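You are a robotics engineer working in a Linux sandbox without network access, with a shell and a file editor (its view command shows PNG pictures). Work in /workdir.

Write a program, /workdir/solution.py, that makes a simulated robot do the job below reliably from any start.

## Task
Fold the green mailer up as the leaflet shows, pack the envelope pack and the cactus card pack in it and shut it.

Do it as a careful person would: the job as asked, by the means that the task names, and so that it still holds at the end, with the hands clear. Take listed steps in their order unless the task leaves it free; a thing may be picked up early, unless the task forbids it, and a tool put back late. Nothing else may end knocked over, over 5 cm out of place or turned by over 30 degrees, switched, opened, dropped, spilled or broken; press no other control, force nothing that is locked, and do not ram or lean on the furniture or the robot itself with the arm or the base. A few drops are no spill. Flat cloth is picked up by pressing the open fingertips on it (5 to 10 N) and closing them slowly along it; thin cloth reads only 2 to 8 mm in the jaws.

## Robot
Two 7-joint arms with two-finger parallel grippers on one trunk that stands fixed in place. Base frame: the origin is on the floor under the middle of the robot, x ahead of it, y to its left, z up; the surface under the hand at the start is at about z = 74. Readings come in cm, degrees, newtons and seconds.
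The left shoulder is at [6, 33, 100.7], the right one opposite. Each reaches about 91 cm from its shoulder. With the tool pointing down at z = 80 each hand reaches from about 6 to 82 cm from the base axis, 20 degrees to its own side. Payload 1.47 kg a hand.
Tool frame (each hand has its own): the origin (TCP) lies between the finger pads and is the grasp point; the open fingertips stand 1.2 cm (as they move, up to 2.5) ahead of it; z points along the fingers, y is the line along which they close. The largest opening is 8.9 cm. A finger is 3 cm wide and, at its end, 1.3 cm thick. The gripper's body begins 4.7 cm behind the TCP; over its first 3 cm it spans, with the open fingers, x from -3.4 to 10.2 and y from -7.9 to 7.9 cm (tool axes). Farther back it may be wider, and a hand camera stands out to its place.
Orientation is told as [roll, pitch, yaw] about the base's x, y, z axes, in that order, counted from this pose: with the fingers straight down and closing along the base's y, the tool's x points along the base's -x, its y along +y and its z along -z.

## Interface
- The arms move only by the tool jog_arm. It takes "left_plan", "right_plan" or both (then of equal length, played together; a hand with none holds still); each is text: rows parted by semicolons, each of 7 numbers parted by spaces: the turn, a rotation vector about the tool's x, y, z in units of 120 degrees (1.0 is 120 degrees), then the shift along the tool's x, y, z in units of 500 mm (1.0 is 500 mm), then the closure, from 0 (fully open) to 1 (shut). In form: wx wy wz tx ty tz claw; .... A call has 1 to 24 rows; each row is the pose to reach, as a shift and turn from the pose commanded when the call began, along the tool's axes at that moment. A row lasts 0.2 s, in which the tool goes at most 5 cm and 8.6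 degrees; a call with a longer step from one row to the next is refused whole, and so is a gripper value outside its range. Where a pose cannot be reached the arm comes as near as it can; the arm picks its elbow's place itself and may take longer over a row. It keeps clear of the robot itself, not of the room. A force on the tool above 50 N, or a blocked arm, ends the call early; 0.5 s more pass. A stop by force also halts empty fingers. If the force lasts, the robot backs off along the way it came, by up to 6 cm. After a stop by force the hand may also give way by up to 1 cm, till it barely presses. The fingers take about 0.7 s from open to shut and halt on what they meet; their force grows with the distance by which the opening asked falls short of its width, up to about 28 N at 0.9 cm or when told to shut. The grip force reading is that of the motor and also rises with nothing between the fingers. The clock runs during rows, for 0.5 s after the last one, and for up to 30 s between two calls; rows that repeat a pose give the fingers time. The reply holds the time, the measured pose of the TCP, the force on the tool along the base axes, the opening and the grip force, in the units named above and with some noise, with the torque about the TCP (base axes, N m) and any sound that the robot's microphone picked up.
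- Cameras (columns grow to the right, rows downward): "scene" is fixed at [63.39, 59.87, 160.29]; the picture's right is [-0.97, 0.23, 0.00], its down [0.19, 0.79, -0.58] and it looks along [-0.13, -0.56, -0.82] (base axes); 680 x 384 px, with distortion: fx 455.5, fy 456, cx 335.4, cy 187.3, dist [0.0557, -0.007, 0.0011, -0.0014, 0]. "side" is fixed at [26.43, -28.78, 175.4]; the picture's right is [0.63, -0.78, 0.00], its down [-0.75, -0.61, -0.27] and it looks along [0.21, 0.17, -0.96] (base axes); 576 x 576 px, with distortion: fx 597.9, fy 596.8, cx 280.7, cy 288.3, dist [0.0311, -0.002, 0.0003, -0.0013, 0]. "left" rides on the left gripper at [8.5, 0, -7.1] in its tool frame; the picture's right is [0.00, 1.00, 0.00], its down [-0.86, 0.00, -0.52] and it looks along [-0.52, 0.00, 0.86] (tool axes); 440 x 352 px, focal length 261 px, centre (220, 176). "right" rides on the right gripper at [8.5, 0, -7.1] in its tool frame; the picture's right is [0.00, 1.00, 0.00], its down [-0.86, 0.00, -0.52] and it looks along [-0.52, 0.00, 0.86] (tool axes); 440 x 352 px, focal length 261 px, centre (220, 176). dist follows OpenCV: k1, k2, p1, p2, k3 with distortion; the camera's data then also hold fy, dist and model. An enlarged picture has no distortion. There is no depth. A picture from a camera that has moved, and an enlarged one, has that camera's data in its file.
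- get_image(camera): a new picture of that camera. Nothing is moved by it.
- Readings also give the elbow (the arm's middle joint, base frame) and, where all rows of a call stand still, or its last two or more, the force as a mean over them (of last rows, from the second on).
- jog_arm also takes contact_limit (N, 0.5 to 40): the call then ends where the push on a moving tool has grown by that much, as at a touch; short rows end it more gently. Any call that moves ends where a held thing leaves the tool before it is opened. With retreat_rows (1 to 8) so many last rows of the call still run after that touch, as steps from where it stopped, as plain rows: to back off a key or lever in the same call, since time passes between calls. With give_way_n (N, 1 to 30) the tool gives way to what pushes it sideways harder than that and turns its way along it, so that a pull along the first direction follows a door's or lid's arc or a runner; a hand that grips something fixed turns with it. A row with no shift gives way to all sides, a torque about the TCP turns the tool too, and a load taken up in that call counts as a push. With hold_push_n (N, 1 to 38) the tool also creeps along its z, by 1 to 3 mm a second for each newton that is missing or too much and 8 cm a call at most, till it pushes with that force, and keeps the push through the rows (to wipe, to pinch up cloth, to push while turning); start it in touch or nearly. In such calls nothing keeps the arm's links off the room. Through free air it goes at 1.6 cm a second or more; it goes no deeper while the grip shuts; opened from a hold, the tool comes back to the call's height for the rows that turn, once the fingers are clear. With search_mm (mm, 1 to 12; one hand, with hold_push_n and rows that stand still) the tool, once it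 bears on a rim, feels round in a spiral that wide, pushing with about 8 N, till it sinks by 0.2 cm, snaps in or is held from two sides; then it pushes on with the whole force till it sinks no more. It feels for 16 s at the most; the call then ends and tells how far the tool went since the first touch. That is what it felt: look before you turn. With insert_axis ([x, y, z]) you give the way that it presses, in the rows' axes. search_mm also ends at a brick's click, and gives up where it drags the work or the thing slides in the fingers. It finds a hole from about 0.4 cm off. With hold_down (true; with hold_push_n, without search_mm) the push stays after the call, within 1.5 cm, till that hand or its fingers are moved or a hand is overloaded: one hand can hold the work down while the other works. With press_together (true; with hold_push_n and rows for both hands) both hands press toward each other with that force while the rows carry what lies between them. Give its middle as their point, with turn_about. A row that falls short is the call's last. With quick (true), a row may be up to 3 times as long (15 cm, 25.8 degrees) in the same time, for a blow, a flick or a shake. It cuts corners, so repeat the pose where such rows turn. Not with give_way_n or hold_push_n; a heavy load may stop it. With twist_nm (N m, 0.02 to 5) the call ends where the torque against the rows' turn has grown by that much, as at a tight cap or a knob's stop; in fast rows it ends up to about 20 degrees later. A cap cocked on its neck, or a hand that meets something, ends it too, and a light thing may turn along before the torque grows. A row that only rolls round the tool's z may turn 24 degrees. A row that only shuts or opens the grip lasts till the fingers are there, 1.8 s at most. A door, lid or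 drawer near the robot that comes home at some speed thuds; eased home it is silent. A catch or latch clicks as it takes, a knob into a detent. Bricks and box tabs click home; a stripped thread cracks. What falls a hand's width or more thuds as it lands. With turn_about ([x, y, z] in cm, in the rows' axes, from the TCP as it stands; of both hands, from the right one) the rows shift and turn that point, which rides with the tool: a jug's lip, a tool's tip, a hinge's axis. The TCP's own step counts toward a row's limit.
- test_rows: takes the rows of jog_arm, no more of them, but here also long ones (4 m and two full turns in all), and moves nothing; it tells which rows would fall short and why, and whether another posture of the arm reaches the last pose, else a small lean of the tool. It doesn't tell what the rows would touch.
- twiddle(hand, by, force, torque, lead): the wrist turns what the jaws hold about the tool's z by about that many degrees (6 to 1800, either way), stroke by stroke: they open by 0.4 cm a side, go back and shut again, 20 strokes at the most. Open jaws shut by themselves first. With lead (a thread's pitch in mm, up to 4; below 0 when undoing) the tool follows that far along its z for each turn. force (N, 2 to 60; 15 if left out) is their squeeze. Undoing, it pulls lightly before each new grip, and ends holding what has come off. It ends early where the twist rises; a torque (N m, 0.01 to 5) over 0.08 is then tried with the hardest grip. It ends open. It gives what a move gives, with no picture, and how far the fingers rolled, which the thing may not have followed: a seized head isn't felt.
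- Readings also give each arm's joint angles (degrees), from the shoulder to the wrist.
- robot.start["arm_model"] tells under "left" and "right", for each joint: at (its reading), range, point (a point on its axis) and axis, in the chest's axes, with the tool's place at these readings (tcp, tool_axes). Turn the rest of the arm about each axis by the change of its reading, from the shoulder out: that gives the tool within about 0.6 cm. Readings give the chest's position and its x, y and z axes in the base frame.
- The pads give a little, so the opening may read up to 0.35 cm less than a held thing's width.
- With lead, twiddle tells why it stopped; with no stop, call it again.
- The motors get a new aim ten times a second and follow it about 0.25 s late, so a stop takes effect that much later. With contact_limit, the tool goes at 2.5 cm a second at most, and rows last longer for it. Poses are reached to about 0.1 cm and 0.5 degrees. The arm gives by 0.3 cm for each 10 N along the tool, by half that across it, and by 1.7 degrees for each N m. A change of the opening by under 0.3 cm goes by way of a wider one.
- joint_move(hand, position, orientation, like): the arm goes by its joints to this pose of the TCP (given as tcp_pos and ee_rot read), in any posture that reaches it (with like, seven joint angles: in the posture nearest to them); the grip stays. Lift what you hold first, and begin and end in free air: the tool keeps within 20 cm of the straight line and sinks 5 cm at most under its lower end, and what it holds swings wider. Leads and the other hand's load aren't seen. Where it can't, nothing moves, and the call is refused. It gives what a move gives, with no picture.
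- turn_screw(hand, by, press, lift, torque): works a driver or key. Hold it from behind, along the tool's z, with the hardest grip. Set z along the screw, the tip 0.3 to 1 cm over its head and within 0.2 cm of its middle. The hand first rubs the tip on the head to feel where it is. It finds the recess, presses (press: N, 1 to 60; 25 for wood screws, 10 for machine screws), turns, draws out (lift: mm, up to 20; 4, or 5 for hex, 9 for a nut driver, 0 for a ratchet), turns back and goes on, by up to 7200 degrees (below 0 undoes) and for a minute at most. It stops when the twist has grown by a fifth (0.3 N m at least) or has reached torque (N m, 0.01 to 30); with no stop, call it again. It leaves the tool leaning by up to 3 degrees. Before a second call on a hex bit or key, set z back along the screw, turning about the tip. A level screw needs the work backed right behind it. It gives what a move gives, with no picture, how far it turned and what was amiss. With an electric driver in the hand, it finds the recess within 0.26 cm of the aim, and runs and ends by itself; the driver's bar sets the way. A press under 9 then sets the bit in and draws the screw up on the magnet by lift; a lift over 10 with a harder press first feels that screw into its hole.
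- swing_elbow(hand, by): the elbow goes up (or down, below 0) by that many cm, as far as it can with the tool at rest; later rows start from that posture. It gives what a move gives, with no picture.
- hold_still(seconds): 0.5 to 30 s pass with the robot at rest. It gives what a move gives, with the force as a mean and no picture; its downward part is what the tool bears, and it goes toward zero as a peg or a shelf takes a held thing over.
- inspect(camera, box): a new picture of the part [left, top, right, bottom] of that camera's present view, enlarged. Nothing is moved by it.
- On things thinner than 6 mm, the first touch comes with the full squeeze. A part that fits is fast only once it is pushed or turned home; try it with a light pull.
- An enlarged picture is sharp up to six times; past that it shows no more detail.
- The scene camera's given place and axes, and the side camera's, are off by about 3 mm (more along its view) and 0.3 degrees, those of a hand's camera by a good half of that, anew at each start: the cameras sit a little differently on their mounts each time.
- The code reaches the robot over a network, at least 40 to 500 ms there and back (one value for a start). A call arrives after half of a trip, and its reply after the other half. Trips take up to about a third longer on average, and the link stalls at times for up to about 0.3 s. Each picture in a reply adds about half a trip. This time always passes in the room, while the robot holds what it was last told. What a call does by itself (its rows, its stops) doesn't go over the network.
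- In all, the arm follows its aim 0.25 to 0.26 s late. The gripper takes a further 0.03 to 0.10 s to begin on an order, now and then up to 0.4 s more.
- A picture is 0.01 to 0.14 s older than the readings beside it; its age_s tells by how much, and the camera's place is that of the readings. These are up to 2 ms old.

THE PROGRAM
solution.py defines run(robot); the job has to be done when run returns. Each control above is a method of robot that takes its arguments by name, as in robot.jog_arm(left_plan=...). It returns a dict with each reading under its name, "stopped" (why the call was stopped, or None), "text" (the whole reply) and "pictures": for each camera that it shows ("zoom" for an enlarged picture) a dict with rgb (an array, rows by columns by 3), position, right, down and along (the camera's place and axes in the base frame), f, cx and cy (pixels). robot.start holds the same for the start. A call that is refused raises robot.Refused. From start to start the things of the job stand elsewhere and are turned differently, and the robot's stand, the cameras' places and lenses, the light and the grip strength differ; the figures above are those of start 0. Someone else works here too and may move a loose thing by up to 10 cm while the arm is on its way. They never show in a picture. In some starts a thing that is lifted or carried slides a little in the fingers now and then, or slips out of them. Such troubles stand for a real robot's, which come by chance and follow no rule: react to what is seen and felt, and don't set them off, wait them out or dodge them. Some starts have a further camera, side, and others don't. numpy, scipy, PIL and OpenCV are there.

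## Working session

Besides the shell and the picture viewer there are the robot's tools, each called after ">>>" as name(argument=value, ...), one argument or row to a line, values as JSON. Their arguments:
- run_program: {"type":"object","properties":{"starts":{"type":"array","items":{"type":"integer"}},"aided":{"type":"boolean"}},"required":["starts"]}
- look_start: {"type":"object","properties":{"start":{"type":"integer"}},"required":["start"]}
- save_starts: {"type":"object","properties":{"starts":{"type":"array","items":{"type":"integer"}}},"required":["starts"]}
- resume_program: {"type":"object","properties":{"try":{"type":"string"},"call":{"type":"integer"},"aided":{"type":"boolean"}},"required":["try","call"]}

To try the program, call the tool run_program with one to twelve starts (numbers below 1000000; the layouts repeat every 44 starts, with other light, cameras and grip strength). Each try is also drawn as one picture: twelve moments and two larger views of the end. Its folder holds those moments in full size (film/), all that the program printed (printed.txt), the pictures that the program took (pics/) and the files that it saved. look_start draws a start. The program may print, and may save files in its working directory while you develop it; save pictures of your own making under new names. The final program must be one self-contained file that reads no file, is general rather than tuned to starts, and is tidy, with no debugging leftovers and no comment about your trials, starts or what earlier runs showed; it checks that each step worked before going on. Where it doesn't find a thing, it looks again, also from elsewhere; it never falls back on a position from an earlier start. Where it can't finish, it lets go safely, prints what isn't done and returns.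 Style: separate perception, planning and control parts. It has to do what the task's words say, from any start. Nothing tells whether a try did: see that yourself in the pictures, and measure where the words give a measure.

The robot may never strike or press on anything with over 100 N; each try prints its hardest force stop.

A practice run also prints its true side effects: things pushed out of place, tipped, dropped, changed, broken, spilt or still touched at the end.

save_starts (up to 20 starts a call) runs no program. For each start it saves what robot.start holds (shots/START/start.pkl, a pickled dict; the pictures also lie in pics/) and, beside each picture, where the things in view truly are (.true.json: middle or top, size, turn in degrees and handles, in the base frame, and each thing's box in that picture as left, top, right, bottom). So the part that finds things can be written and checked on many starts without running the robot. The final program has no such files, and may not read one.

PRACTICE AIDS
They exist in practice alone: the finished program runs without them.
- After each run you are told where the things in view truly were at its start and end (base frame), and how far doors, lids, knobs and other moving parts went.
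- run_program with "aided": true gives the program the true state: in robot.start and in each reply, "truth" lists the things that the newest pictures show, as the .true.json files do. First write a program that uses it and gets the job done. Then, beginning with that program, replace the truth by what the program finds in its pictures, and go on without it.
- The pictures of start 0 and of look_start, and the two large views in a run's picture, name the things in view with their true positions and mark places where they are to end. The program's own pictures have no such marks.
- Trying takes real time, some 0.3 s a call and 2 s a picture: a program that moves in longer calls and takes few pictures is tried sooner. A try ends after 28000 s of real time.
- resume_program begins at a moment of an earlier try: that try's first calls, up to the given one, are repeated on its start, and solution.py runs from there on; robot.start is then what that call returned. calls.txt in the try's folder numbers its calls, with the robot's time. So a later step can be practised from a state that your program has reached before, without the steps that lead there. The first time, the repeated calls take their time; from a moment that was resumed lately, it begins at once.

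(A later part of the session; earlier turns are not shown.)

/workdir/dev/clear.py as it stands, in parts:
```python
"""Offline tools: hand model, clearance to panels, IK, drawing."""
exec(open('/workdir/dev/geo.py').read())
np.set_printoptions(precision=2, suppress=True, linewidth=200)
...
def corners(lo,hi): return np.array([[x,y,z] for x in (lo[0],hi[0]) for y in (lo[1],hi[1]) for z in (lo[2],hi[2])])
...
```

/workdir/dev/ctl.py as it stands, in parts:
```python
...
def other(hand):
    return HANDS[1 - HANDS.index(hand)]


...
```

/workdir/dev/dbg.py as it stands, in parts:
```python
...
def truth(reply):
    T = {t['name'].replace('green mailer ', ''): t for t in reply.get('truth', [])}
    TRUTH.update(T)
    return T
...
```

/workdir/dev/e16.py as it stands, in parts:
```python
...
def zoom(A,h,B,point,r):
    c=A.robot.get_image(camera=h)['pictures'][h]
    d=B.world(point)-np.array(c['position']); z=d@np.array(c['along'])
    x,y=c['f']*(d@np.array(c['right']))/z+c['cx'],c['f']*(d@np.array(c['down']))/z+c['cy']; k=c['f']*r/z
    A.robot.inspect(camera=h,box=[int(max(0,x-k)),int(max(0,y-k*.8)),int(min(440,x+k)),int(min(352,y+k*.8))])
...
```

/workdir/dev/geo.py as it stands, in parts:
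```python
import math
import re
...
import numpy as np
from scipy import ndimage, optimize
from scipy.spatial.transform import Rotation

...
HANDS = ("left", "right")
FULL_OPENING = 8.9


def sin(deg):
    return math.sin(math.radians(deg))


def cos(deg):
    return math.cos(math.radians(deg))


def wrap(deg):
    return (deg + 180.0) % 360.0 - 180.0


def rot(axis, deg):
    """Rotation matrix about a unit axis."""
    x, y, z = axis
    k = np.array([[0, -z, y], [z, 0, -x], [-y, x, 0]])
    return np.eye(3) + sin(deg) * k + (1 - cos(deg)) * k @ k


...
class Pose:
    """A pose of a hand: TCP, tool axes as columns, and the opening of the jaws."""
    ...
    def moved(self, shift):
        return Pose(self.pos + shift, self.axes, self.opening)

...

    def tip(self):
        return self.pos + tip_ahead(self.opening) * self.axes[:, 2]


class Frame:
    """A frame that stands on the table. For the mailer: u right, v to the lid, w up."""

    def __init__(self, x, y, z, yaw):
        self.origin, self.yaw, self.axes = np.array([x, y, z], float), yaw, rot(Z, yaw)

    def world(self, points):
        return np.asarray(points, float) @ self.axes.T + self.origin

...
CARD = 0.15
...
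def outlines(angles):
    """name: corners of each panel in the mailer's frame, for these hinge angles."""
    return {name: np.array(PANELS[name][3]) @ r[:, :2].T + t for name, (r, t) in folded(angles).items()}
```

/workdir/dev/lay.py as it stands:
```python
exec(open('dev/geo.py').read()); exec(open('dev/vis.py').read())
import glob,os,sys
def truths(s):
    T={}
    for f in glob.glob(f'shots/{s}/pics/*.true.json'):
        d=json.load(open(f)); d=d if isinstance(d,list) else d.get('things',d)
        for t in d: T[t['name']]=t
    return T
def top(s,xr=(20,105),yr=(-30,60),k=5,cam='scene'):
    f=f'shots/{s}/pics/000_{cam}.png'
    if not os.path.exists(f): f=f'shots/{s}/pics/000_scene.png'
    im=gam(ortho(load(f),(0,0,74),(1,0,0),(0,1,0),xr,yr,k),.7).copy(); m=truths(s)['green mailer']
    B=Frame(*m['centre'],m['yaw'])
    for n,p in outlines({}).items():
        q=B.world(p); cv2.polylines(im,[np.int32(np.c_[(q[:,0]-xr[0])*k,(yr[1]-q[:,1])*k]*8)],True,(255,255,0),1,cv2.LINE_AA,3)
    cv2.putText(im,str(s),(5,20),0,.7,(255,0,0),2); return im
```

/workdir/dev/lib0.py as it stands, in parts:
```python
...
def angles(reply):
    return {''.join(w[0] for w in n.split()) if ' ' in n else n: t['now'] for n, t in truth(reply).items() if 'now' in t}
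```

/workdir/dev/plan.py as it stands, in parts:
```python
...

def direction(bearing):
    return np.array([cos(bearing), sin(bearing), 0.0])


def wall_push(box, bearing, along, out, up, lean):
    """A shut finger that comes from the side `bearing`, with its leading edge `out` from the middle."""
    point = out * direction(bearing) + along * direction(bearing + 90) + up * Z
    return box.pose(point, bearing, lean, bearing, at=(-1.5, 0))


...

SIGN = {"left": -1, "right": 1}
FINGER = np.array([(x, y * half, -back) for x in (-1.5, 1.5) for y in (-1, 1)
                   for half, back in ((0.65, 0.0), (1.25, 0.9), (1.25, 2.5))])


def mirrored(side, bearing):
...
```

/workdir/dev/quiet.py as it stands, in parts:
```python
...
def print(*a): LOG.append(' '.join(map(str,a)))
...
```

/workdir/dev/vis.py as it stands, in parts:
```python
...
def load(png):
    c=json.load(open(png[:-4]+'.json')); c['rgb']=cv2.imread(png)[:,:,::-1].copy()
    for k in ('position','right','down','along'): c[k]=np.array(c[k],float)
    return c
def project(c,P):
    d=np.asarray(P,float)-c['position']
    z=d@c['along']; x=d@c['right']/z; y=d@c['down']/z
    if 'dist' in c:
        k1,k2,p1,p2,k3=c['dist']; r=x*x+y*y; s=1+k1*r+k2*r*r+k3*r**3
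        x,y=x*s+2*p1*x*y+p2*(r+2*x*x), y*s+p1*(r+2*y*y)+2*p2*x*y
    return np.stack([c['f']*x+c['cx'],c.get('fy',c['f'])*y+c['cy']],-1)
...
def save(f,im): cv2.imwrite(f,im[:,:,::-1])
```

View /workdir/v/a.png

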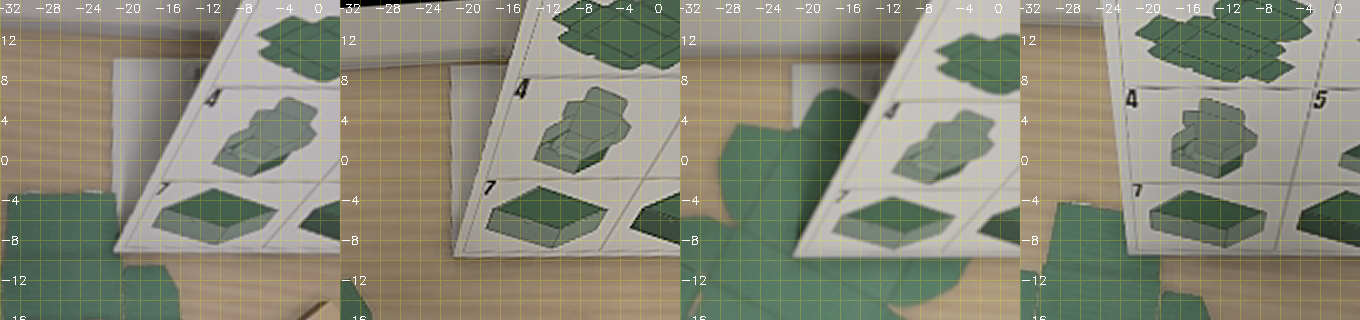

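```bash
cd /workdir; cat > /tmp/b.py <<'E'
import sys; sys.path.insert(0,'dev')
from lay import *
def col(c,P):
    uv=np.round(project(c,P)-.5).astype(int).reshape(-1,2); ok=(uv[:,0]>0)&(uv[:,0]<440)&(uv[:,1]>0)&(uv[:,1]<(250 if c['f']<300 else 352)); uv=uv[ok]
    if len(uv)<2: return None
    return np.median(c['rgb'][uv[:,1],uv[:,0]].astype(float),0)
f=lambda v:'   -          ' if v is None else '%3d %5.2f %5.2f'%(v[1],np.log(v[1]/v[0]),np.log(v[2]/v[1]))
print('          card | table | pink | tan | cactus   (G, ln G/R, ln B/G)')
Z_=[]
for s in (0,1,2,3,4,5,7,8,12,14):
    T=json.load(open(f'runs/044_start{s}/truth.json')); m=T['green mailer']; B=Frame(*m['centre'][:2],74,m['yaw'])
    E=Frame(*T['envelope pack']['centre'][:2],75.6,T['envelope pack']['yaw']); C=Frame(*T['cactus card pack']['centre'][:2],75.8,T['cactus card pack']['yaw'])
    g=np.random.default_rng(0).uniform(-1,1,(60,3))*(1,1,0)
    for h in ('right',):
        c=load(sorted(glob.glob(f'runs/044_start{s}/pics/*_{h}.png'))[-1])
        ring=np.array([(7*cos(a),7*sin(a),-1.6) for a in range(0,360,10)])
        print('%2d'%s,h[0],f(col(c,B.world(g*(12,14,0)))),'|',f(col(c,E.world(ring))),'|',f(col(c,E.world(g*(1,2,0)))),'|',f(col(c,E.world(g*(.6,2,0)+(3.4,0,0)))),'|',f(col(c,C.world(g*(3.5,2,0)))))
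    Z_+= [cv2.resize(cv2.imread(p),(264,211),interpolation=cv2.INTER_AREA) for p in sorted(glob.glob(f'runs/044_start{s}/pics/*zoom.png'))]
cv2.imwrite('v/a.png',np.vstack([np.hstack(Z_[0:10:2]),np.hstack(Z_[1:10:2]),np.hstack(Z_[10::2])]))
E
python3 /tmp/b.py
```

```text
          card | table | pink | tan | cactus   (G, ln G/R, ln B/G)
 0 r  78  0.42 -0.21 | 117 -0.19 -0.20 | 138 -0.27  0.10 | 129 -0.19 -0.25 |    -          
 1 r  95  0.68 -0.10 | 143  0.06 -0.12 | 159 -0.03  0.19 | 154  0.06 -0.17 | 205  0.23  0.10
 2 r  76  0.42 -0.27 | 120 -0.18 -0.25 | 138 -0.26  0.05 | 133 -0.17 -0.30 | 190 -0.03 -0.05
 3 r 112  0.43 -0.24 | 203 -0.13 -0.16 | 231 -0.10  0.07 | 212 -0.15 -0.24 | 255  0.00 -0.01
 4 r 102  0.44 -0.26 | 134 -0.17 -0.26 | 160 -0.25  0.05 | 147 -0.17 -0.32 |    -          
 5 r  83  0.44 -0.24 | 127 -0.15 -0.23 | 150 -0.24  0.07 | 141 -0.16 -0.29 | 190 -0.02 -0.03
 7 r  68  0.45 -0.22 | 124 -0.17 -0.21 | 143 -0.25  0.09 | 134 -0.17 -0.25 | 187 -0.02  0.00
 8 r  72  0.45 -0.29 | 116 -0.19 -0.28 | 135 -0.27  0.05 | 124 -0.19 -0.34 | 176 -0.03 -0.05
12 r  73  0.35 -0.30 | 112 -0.25 -0.26 | 132 -0.33  0.03 | 123 -0.25 -0.34 | 170 -0.09 -0.07
14 r  86  0.39 -0.26 | 119 -0.22 -0.24 | 140 -0.30  0.06 | 128 -0.22 -0.31 | 215 -0.06 -0.04
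```

View /workdir/v/a.png

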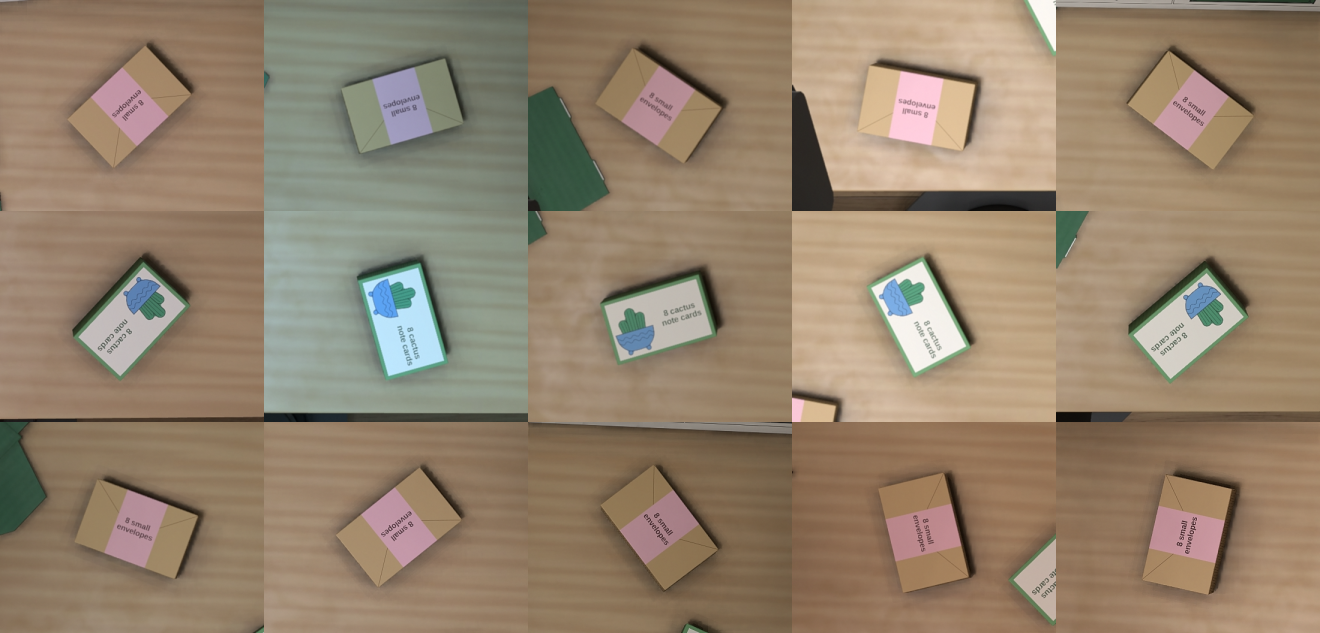

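```bash
cd /workdir
cat dev/arm_model.txt | head -c 900; echo
python3 - <<'E'
s=open('/workdir/dev/geo.py').read()
s=s.replace('''FULL_OPENING = 8.9
''','''SIGN = {"left": -1, "right": 1}
RIGHT, BACK, LEFT, FRONT = 0.0, 90.0, 180.0, 270.0
FULL_OPENING = 8.9
TABLE_Z, TABLE_DEPTH, TABLE_WIDTH = 74.0, 60.0, 85.0
''')
s=s.replace('''def rot(axis''','''def direction(bearing):
    return np.array([cos(bearing), sin(bearing), 0.0])


def bearing_of(vector):
    return math.degrees(math.atan2(vector[1], vector[0]))


def rot(axis''')
s=s.replace('''    def tip(self):''','''    def back(self, distance):
        return self.moved(-distance * self.axes[:, 2])

    def turned(self, centre, axis, deg):
        turn = rot(axis, deg)
        return Pose(centre + turn @ (self.pos - centre), turn @ self.axes, self.opening)

    def tip(self):''')
s=s.replace('''    def __init__(self, x, y, z, yaw):
        self.origin, self.yaw, self.axes = np.array([x, y, z], float), yaw, rot(Z, yaw)
''','''    def __init__(self, x, y, yaw):
        self.origin, self.yaw, self.axes = np.array([x, y, TABLE_Z]), wrap(yaw), rot(Z, yaw)

    def distance(self, other):
        return float(np.linalg.norm(other.origin - self.origin))

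    def shifted(self, shift, turn=0.0):
        return Frame(*(self.origin + shift)[:2], self.yaw + turn)
''')
s+='''

# ---------------------------------------------------------------- the other things

STAND_U, STAND_V, BOARD_LEAN, BOARD_HEIGHT = 21.0, 9.55, 28.0, 26.5
BOARD_SLOPE = sin(BOARD_LEAN) / cos(BOARD_LEAN)
STAND_FACES = [np.array([(-STAND_U, -STAND_V, CARD), (STAND_U, -STAND_V, CARD), (STAND_U, v, w), (-STAND_U, v, w)])
               for v, w in ((STAND_V, CARD), (BOARD_HEIGHT * BOARD_SLOPE - STAND_V, BOARD_HEIGHT))]

Pack = collections.namedtuple("Pack", "name size colour mark")
PACKS = (Pack("envelope pack", (9.2, 5.8, 1.6), "pink", (3.3, 5.8)),
         Pack("cactus card pack", (8.8, 5.5, 1.8), "white", (8.1, 4.85)))


class Table(collections.namedtuple("Table", "front left")):
    """The table top, by the x of its front edge and the y of its left edge."""

    def margin(self, points):
        """How far inside the table's edges the points lie."""
        x, y = points[..., 0], points[..., 1]
        return np.minimum(np.minimum(x - self.front, self.front + TABLE_DEPTH - x),
                          np.minimum(self.left - y, y - self.left + TABLE_WIDTH))
'''
s=s.replace('import math','import collections\nimport math').replace('from scipy import ndimage, optimize\n','')
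open('/workdir/dev/f_geo.py','w').write(s)
E
cat > dev/f_see.py <<'E'


# ---------------------------------------------------------------- perception

class View:
    """A picture with its camera's place. Colours are counted in parts of the table's colour."""

    def __init__(self, picture, wood=None):
        self.position = np.array(picture["position"], float)
        self.axes = np.array([picture[name] for name in ("right", "down", "along")], float).T
        self.focal, self.centre = picture["f"], np.array([picture["cx"], picture["cy"]]) - 0.5
        self.rgb = cv2.GaussianBlur(picture["rgb"].astype(np.float32), (0, 0), 0.6) + 1
        self.wood = self._table_colour() if wood is None else wood
        self.rgb /= self.wood

    def _table_colour(self):
        """Of all that lies in front of the robot, the table's wood is the least blue."""
        colours = self.plan(self.rgb, (47, -28), (80, 30), TABLE_Z, 0.5, np.nan).reshape(-1, 3)
        colours = colours[colours[:, 1] > 0.5 * np.nanmedian(colours[:, 1])]
        blue = np.log(colours[:, 2] / colours[:, 0])
        return np.median(colours[abs(blue - np.percentile(blue, 12)) < 0.1], axis=0)

    def project(self, points):
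        seen = (points - self.position) @ self.axes
        return self.focal * seen[..., :2] / np.maximum(seen[..., 2:], 1.0) + self.centre

    def on_table(self):
        """Where each pixel's ray meets the table's plane."""
        pixels = np.moveaxis(np.indices(self.rgb.shape[:2])[::-1], 0, -1)
        rays = np.dstack([(pixels - self.centre) / self.focal, np.ones(pixels.shape[:2])]) @ self.axes.T
        return self.position + rays * (TABLE_Z - self.position[2]) / np.minimum(rays[..., 2:], -1e-3)

    def plan(self, image, low, high, z, step, unseen=0.0):
        """The image as seen from above on the level z: rows along x, columns along y."""
        x, y = np.meshgrid(np.arange(low[0], high[0], step), np.arange(low[1], high[1], step), indexing="ij")
        pixels = self.project(np.dstack([x, y, np.full_like(x, z)])).astype(np.float32)
        return cv2.remap(image, pixels, None, cv2.INTER_LINEAR, borderValue=(unseen,) * 3)

    def green(self):
        """From 1 on green card to -1 on wood. Grey may be an arm that hides the card, so it counts less."""
        red, green, _ = np.moveaxis(self.rgb, -1, 0)
        return np.interp(np.log((green + 0.02) / (red + 0.02)),
                         (0.05, 0.15, 0.27, 0.45), (-1, -0.4, -0.3, 1)).astype(np.float32)

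    def paper(self, colour):
        """From 1 on pink or white paper to -1 on wood."""
        red, green, blue = np.log(np.moveaxis(self.rgb, -1, 0))
        if colour == "pink":
            likeness = np.minimum((blue - green - 0.14) / 0.08, (0.08 - green + red) / 0.05)
        else:
            likeness = np.minimum((blue - red - 0.17) / 0.1, (0.16 - abs(green - red - 0.2)) / 0.08)
        return np.clip(likeness, -1, 1) * (green > -0.9)


def climb(score, start, spread):
    """Seeks the highest score near the start, by sampling from a cloud that shrinks around the best."""
    rng = np.random.default_rng(0)
    mean, cover = np.array(start, float), np.diag(np.square(spread, dtype=float))
    count = 16 + 4 * len(mean)
    weights = np.log(count // 4 + 0.5) - np.log(np.arange(1, count // 4 + 1))
    weights /= weights.sum()
    rate = min(0.55, 2.6 / len(mean))
    for _ in range(round(13 / rate)):
        steps = rng.multivariate_normal(np.zeros(len(mean)), cover, count)
        best = steps[np.argsort([-score(mean + step) for step in steps])[:len(weights)]]
        mean, cover = mean + weights @ best, (1 - rate) * cover + rate * (best.T * weights) @ best
    return mean


class Silhouette:
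    """Tells how much of a view's evidence a set of flat faces covers, in square centimetres."""

    def __init__(self, view, evidence, corners, margin):
        self.view = view
        per_cm = view.focal / np.linalg.norm(corners.mean(axis=0) - view.position)
        pixels, size = view.project(corners), np.array(evidence.shape[::-1])
        self.low = np.clip(pixels.min(axis=0) - margin * per_cm, 0, size - 2).astype(int)
        high = np.clip(pixels.max(axis=0) + margin * per_cm, self.low + 2, size).astype(int)
        crop = evidence[self.low[1]:high[1], self.low[0]:high[0]].astype(np.float32)
        self.evidence = cv2.resize(crop, None, fx=2, fy=2)
        self.per_cm = 2 * per_cm

    def mask(self, faces):
        mask = np.zeros(self.evidence.shape, np.uint8)
        pixels = np.rint(16 * (2 * (self.view.project(np.vstack(faces)) - self.low) + 0.5)).astype(np.int32)
        first = 0
        for face in faces:
            cv2.fillPoly(mask, [pixels[first:first + len(face)]], 1, cv2.LINE_8, 4)
            first += len(face)
        return mask

    def covered(self, faces):
        mask = self.mask(faces)
        return cv2.mean(self.evidence, mask)[0] * cv2.countNonZero(mask) / self.per_cm ** 2

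    def misfit(self, faces):
        """The areas that speak for the faces, and against them: wood inside them, or more of the thing beside."""
        mask = self.mask(faces)
        inside = cv2.distanceTransform(mask, cv2.DIST_L2, 3) / self.per_cm
        outside = cv2.distanceTransform(1 - mask, cv2.DIST_L2, 3) / self.per_cm
        against = (inside > 0.4) & (self.evidence < -0.8) | (outside > 0.4) & (outside < 2) & (self.evidence > 0.5)
        return np.array([((mask > 0) & (self.evidence > 0.5)).sum(), against.sum()]) / self.per_cm ** 2


def find_table(views):
    """Finds the front and left edges, as the first steps in colour on the way out from the middle."""
    def edge(axis, low, high, inward):
        steps = []
        for view in views:
            colour = np.where((view.green()[..., None] > -0.1) | (view.rgb[..., 1:2] < 0.3), np.nan, np.log(view.rgb))
            colour = np.moveaxis(view.plan(colour.astype(np.float32), low, high, TABLE_Z, 0.2, np.nan), axis, 0)
            steps.append(np.abs(colour[4:] - colour[:-4]).max(axis=2))
        steps = np.hstack(steps)
        rise = np.array([np.median(row[row >= 0]) if (row >= 0).sum() > 25 else 0.0 for row in steps])
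        strong = np.flatnonzero(rise > max(0.11, 0.4 * rise.max()))
        if not len(strong):
            return None
        first = strong[-1] if inward > 0 else strong[0]
        return low[axis] + 0.2 * (strong[abs(strong - first) < 6].mean() + 2)

    front = edge(0, (19, -28), (52, 31), 1)
    left = front and edge(1, (front + 1, 28), (front + 45, 64), -1)
    return Table(front, left) if left else None


def find_stand(views, table, guess, spread):
    """The frame of the leaflet's stand, or None."""
    def faces(place):
        frame = Frame(*place)
        return [frame.world(face) for face in STAND_FACES]

    start = (*guess.origin[:2], guess.yaw)
    tests = [Silhouette(view, np.where(view.green() > 0, -0.4, view.paper("white"))
                        * (table.margin(view.on_table()) > 1.5), np.vstack(faces(start)), 3 * spread) for view in views]
    place = climb(lambda p: sum(test.covered(faces(p)) for test in tests), start, (spread, spread, 1.5 * spread))
    agree, against = sum(test.misfit(faces(place)) for test in tests)
    return Frame(*place) if agree > 60 and against < 0.4 * agree else None


def find_blank(views):
    """A rough frame of the flat blank, wherever it lies."""
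    low, high = (-10, -60), (115, 90)
    evidence = sum(view.plan(cv2.blur(view.green(), (4, 4)), low, high, TABLE_Z, 1.0) for view in views)
    best = (-np.inf, None)
    for yaw in range(0, 360, 6):
        shape = np.zeros((61, 61), np.float32)
        for face in outlines({}).values():
            cv2.fillPoly(shape, [np.rint(8 * (face @ rot(Z, yaw).T + 30)[:, 1::-1]).astype(np.int32)], 1, cv2.LINE_8, 3)
        _, score, _, (column, row) = cv2.minMaxLoc(cv2.matchTemplate(evidence, shape, cv2.TM_CCORR) / shape.sum())
        best = max(best, (score, Frame(low[0] + row + 30, low[1] + column + 30, yaw)), key=lambda pair: pair[0])
    return best[1]


def fit_mailer(views, guess, angles, unsure, spread):
    """The mailer's frame and hinge angles that explain the views best, and the share that they don't explain.

    `unsure` names the hinges that may differ from `angles`, and by about how much.
    """
    def faces(values):
        frame = Frame(*values[:3])
        return [frame.world(face) for face in outlines({**angles, **dict(zip(unsure, values[3:]))}).values()]

    def score(values):
        shape = faces(values)
        return sum(test.covered(shape) for test in tests) - 0.3 * np.square((values - start) / spreads).sum()

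    start = np.array([*guess.origin[:2], guess.yaw, *(angles.get(name, 0.0) for name in unsure)])
    spreads = np.array([spread, spread, 3 * spread, *unsure.values()])
    tests = [Silhouette(view, view.green(), np.vstack(faces(start)), 4 + 2 * spread) for view in views]
    values = climb(score, start, spreads)
    agree, against = sum(test.misfit(faces(values)) for test in tests)
    return Frame(*values[:3]), {**angles, **dict(zip(unsure, values[3:]))}, against / agree if agree > 60 else 1.0


def find_pack(view, pack, low, high, lift=0.0):
    """The frame of a pack that lies flat between those corners, by the mark on its top; or None."""
    step, z = 0.1, TABLE_Z + lift + pack.size[2]
    light = view.plan(view.rgb[..., 1], low, high, z, step)
    likely = view.plan(view.paper(pack.colour), low, high, z, step) > 0
    count, labels, stats, _ = cv2.connectedComponentsWithStats(cv2.morphologyEx(
        likely.astype(np.uint8), cv2.MORPH_OPEN, np.ones((2, 2), np.uint8), anchor=(0, 0)))
    best = (1.0, None)
    for label in range(1, count):
        if 0.35 < stats[label, cv2.CC_STAT_AREA] * step ** 2 / np.prod(pack.mark) < 2:
            mark = (labels == label) & likely
            mark &= light > 0.72 * np.median(light[mark])
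            (x, y), (a, b), yaw = cv2.minAreaRect(np.argwhere(mark).astype(np.float32))
            for size, turn in (((a, b), 0), ((b, a), 90)):
                error = np.abs(np.array(size) * step + step - pack.mark).max()
                if error < best[0]:
                    best = (error, Frame(low[0] + x * step, low[1] + y * step, yaw + turn))
    return best[1]
E
cat > /tmp/c.py <<'E'
import time,json,glob
exec(open('dev/f_geo.py').read()); exec(open('dev/f_see.py').read()); exec(open('dev/vis.py').read())
np.set_printoptions(precision=2,suppress=True)
ims=[]
for s in (0,1,2,3,4,5,7,8,12,14):
    T=json.load(open(f'runs/044_start{s}/truth.json')); t0=time.time()
    P=[load(sorted(glob.glob(f'runs/044_start{s}/pics/*_{h}.png'))[-1]) for h in HANDS]; V=[View(p) for p in P]
    err=lambda F,n,m=360:'none' if F is None else '(%.1f,%.1f,%.0f)'%(*F.origin[:2],F.yaw) if n not in T else '%.2f %.2f %.1f'%(*(F.origin[:2]-T[n]['centre'][:2]),(F.yaw-T[n]['yaw']+m/2)%m-m/2)
    tab=find_table(V); S=find_stand(V,tab,Frame(tab.front+45,tab.left-50,-90),6); S1=find_stand(V[:1],tab,S.shifted((2,-2,0),3),3)
    g=find_blank(V); B,_,q=fit_mailer(V[:1],g,{},{},1)
    c=S.world((-21,-9.55,0))
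    print(s,'e %.1f L %.1f'%tab,'corner %.1f %.1f'%(c[0]-tab.front,c[1]-tab.left),'| S',err(S,'mailer leaflet'),'/',err(S1,'mailer leaflet'),'| B',err(B,'green mailer'),'%.3f'%q,*['| '+err(find_pack(V[1],p,(tab.front,tab.left-85),(tab.front+60,tab.left)),p.name,180) for p in PACKS],'%.1fs'%(time.time()-t0))
    im=P[0]['rgb'].copy()
    for f in [S.world(f) for f in STAND_FACES]+[np.array([(tab.front,-40,74),(tab.front,tab.left,74),(tab.front+60,tab.left,74),(tab.front+60,-40,74)])]: cv2.polylines(im,[np.int32(V[0].project(f)*8)],True,(255,0,0),1,cv2.LINE_AA,3)
    ims.append(cv2.resize(im,(275,220),interpolation=cv2.INTER_AREA))
save('v/a.png',np.vstack([np.hstack(ims[:5]),np.hstack(ims[5:])]))
E
python3 /tmp/c.py
```

```text
{'left': {'at': [44.61, -9.13, -16.14, 118.41, -2.68, 70.39, -150.41], 'range': [[-175.0, 175.0], [-116.0, 118.0], [-175.0, 175.0], [-3.0, 181.0], [-175.0, 175.0], [-95.0, 178.0], [-175.0, 175.0]], 'point': [[6.0, 33.0, 0.0], [6.0, 33.0, 0.0], [2.69, 36.27, 28.93], [7.26, 33.81, 29.73], [37.76, 16.92, 25.52], [37.76, 16.92, 25.52], [44.37, 13.17, 15.82]], 'axis': [[0.0, 0.0, -1.0], [0.7023, 0.7119, 0.0], [0.113, -0.1115, -0.9873], [0.4792, 0.8766, -0.0441], [-0.8193, 0.4648, 0.3357], [0.4934, 0.8698, -0.0001], [0.0002, 0.0001, 1.0]], 'slides': [False, False, False, False, False, False, False], 'tcp': [44.37, 13.17, 0.84], 'tool_axes': [[-1.0, -0.0005, 0.0002], [-0.0005, 1.0, -0.0001], [-0.0002, -0.0001, -1.0]]}, 'right': {'at': [82.08, -25.95, -51.24, 126.14, -21.04, 71.99, -139.41], 'range': [[-175.0, 175.0], [-116.0, 118.0], [-175.0, 175.0], [-3.0, 181.0], [-175.0, 175.0], [-95.0, 178.
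0 e 29.9 L 39.0 corner 38.0 -33.5 | S 0.04 0.26 -0.8 / 0.22 0.01 -0.7 | B 0.11 -0.17 0.6 0.020 | -0.15 0.16 0.4 | -0.11 0.17 -0.1 1.0s
1 e 35.1 L 39.0 corner 39.5 -37.3 | S (84.2,-19.3,-90) / (84.2,-19.0,-90) | B 0.18 0.06 0.2 0.021 | -0.04 -0.38 0.2 | -0.15 -0.26 0.0 0.8s
2 e 30.1 L 48.7 corner 39.7 -37.7 | S -0.12 -0.04 0.1 / -0.01 -0.01 0.5 | B -0.08 -0.20 0.6 0.000 | -0.09 0.16 -0.2 | none 1.0s
3 e 39.8 L 43.8 corner 35.8 -28.2 | S -0.13 0.41 0.1 / -0.36 -0.15 -0.1 | B -0.18 -0.09 -0.4 0.000 | -0.05 0.44 0.5 | -0.06 0.54 -0.4 0.9s
4 e 24.6 L 33.9 corner 39.4 -29.4 | S -0.27 0.10 -0.2 / -0.09 -0.14 0.4 | B 0.08 -0.20 0.0 0.029 | -0.39 0.05 -0.6 | -0.45 0.10 0.3 1.0s
5 e 39.7 L 48.8 corner 38.4 -32.0 | S (85.4,-5.1,-96) / (85.4,-5.0,-96) | B -0.23 -0.19 0.3 0.009 | -0.27 -0.33 0.4 | -0.09 -0.33 -0.2 0.9s
7 e 34.9 L 43.9 corner 39.6 -37.0 | S (84.0,-14.1,-90) / (83.9,-14.1,-90) | B 0.03 -0.21 0.2 0.000 | 0.09 -0.07 -0.1 | 0.09 0.03 0.3 0.9s
8 e 40.1 L 43.9 corner 40.1 -37.2 | S (88.9,-14.6,-92) / (88.9,-14.6,-92) | B 0.05 0.01 -0.4 0.000 | -0.09 0.11 0.4 | -0.05 0.20 -0.4 0.8s
12 e 44.8 L 48.7 corner 31.3 -30.1 | S (86.6,-1.9,-87) / (86.6,-2.0,-87) | B -0.21 -0.11 0.3 0.007 | -0.42 0.01 0.5 | -0.33 0.04 -0.3 0.8s
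14 e 29.6 L 30.8 corner 37.0 -1.3 | S -0.17 -0.10 -0.1 / -0.07 -0.16 -0.2 | B -0.06 0.24 -0.4 0.014 | -0.52 -0.01 -0.5 | none 0.9s
```

View /workdir/v/a.png

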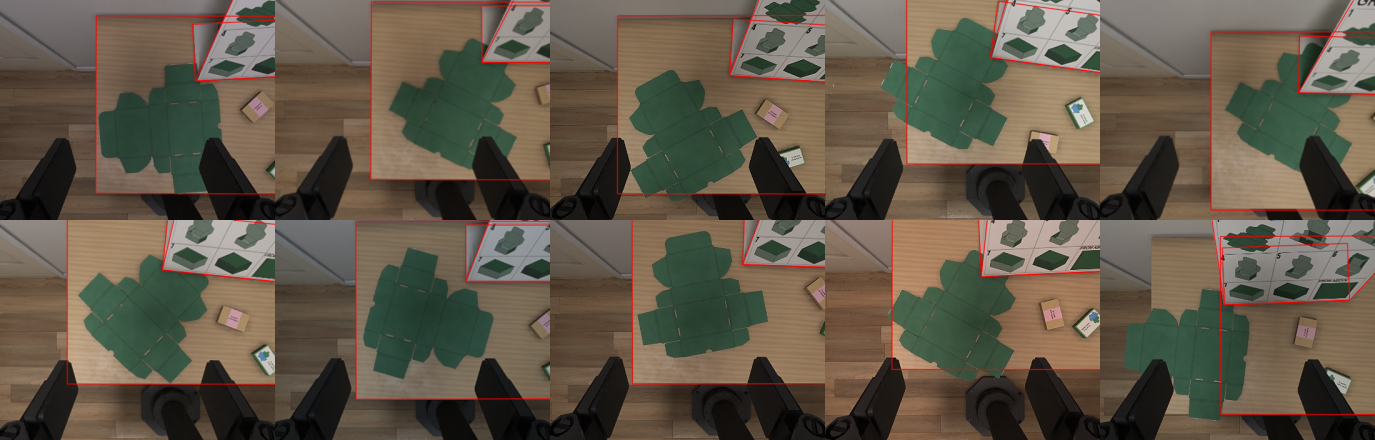

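```bash
cd /workdir; ls; ls dev; wc -l dev/*.py
```

```text
dev
lg.sh
mk.sh
pics
runs
sheet.py
shots
solution.py
start0
v
zs.py
arm_model.txt
clear.py
ctl.py
dbg.py
e1.py
e10.py
e11.py
e12.py
e13.py
e14.py
e15.py
e16.py
e17.py
e18.py
e19.py
e2.py
e3.py
e4.py
e5.py
e6.py
e7.py
e8.py
e9.py
f_geo.py
f_see.py
geo.py
lay.py
lib0.py
lib1.py
plan.py
quiet.py
st.py
vis.py
walls.py
    96 dev/clear.py
   170 dev/ctl.py
    49 dev/dbg.py
    25 dev/e1.py
    49 dev/e10.py
    11 dev/e11.py
    35 dev/e12.py
    40 dev/e13.py
    27 dev/e14.py
    57 dev/e15.py
    67 dev/e16.py
    34 dev/e17.py
    26 dev/e18.py
    15 dev/e19.py
    35 dev/e2.py
    19 dev/e3.py
    58 dev/e4.py
    27 dev/e5.py
    63 dev/e6.py
    13 dev/e7.py
    73 dev/e8.py
    37 dev/e9.py
   184 dev/f_geo.py
   192 dev/f_see.py
   138 dev/geo.py
    16 dev/lay.py
    86 dev/lib0.py
    39 dev/lib1.py
    93 dev/plan.py
    28 dev/quiet.py
    85 dev/st.py
    31 dev/vis.py
    38 dev/walls.py
  1956 total
```

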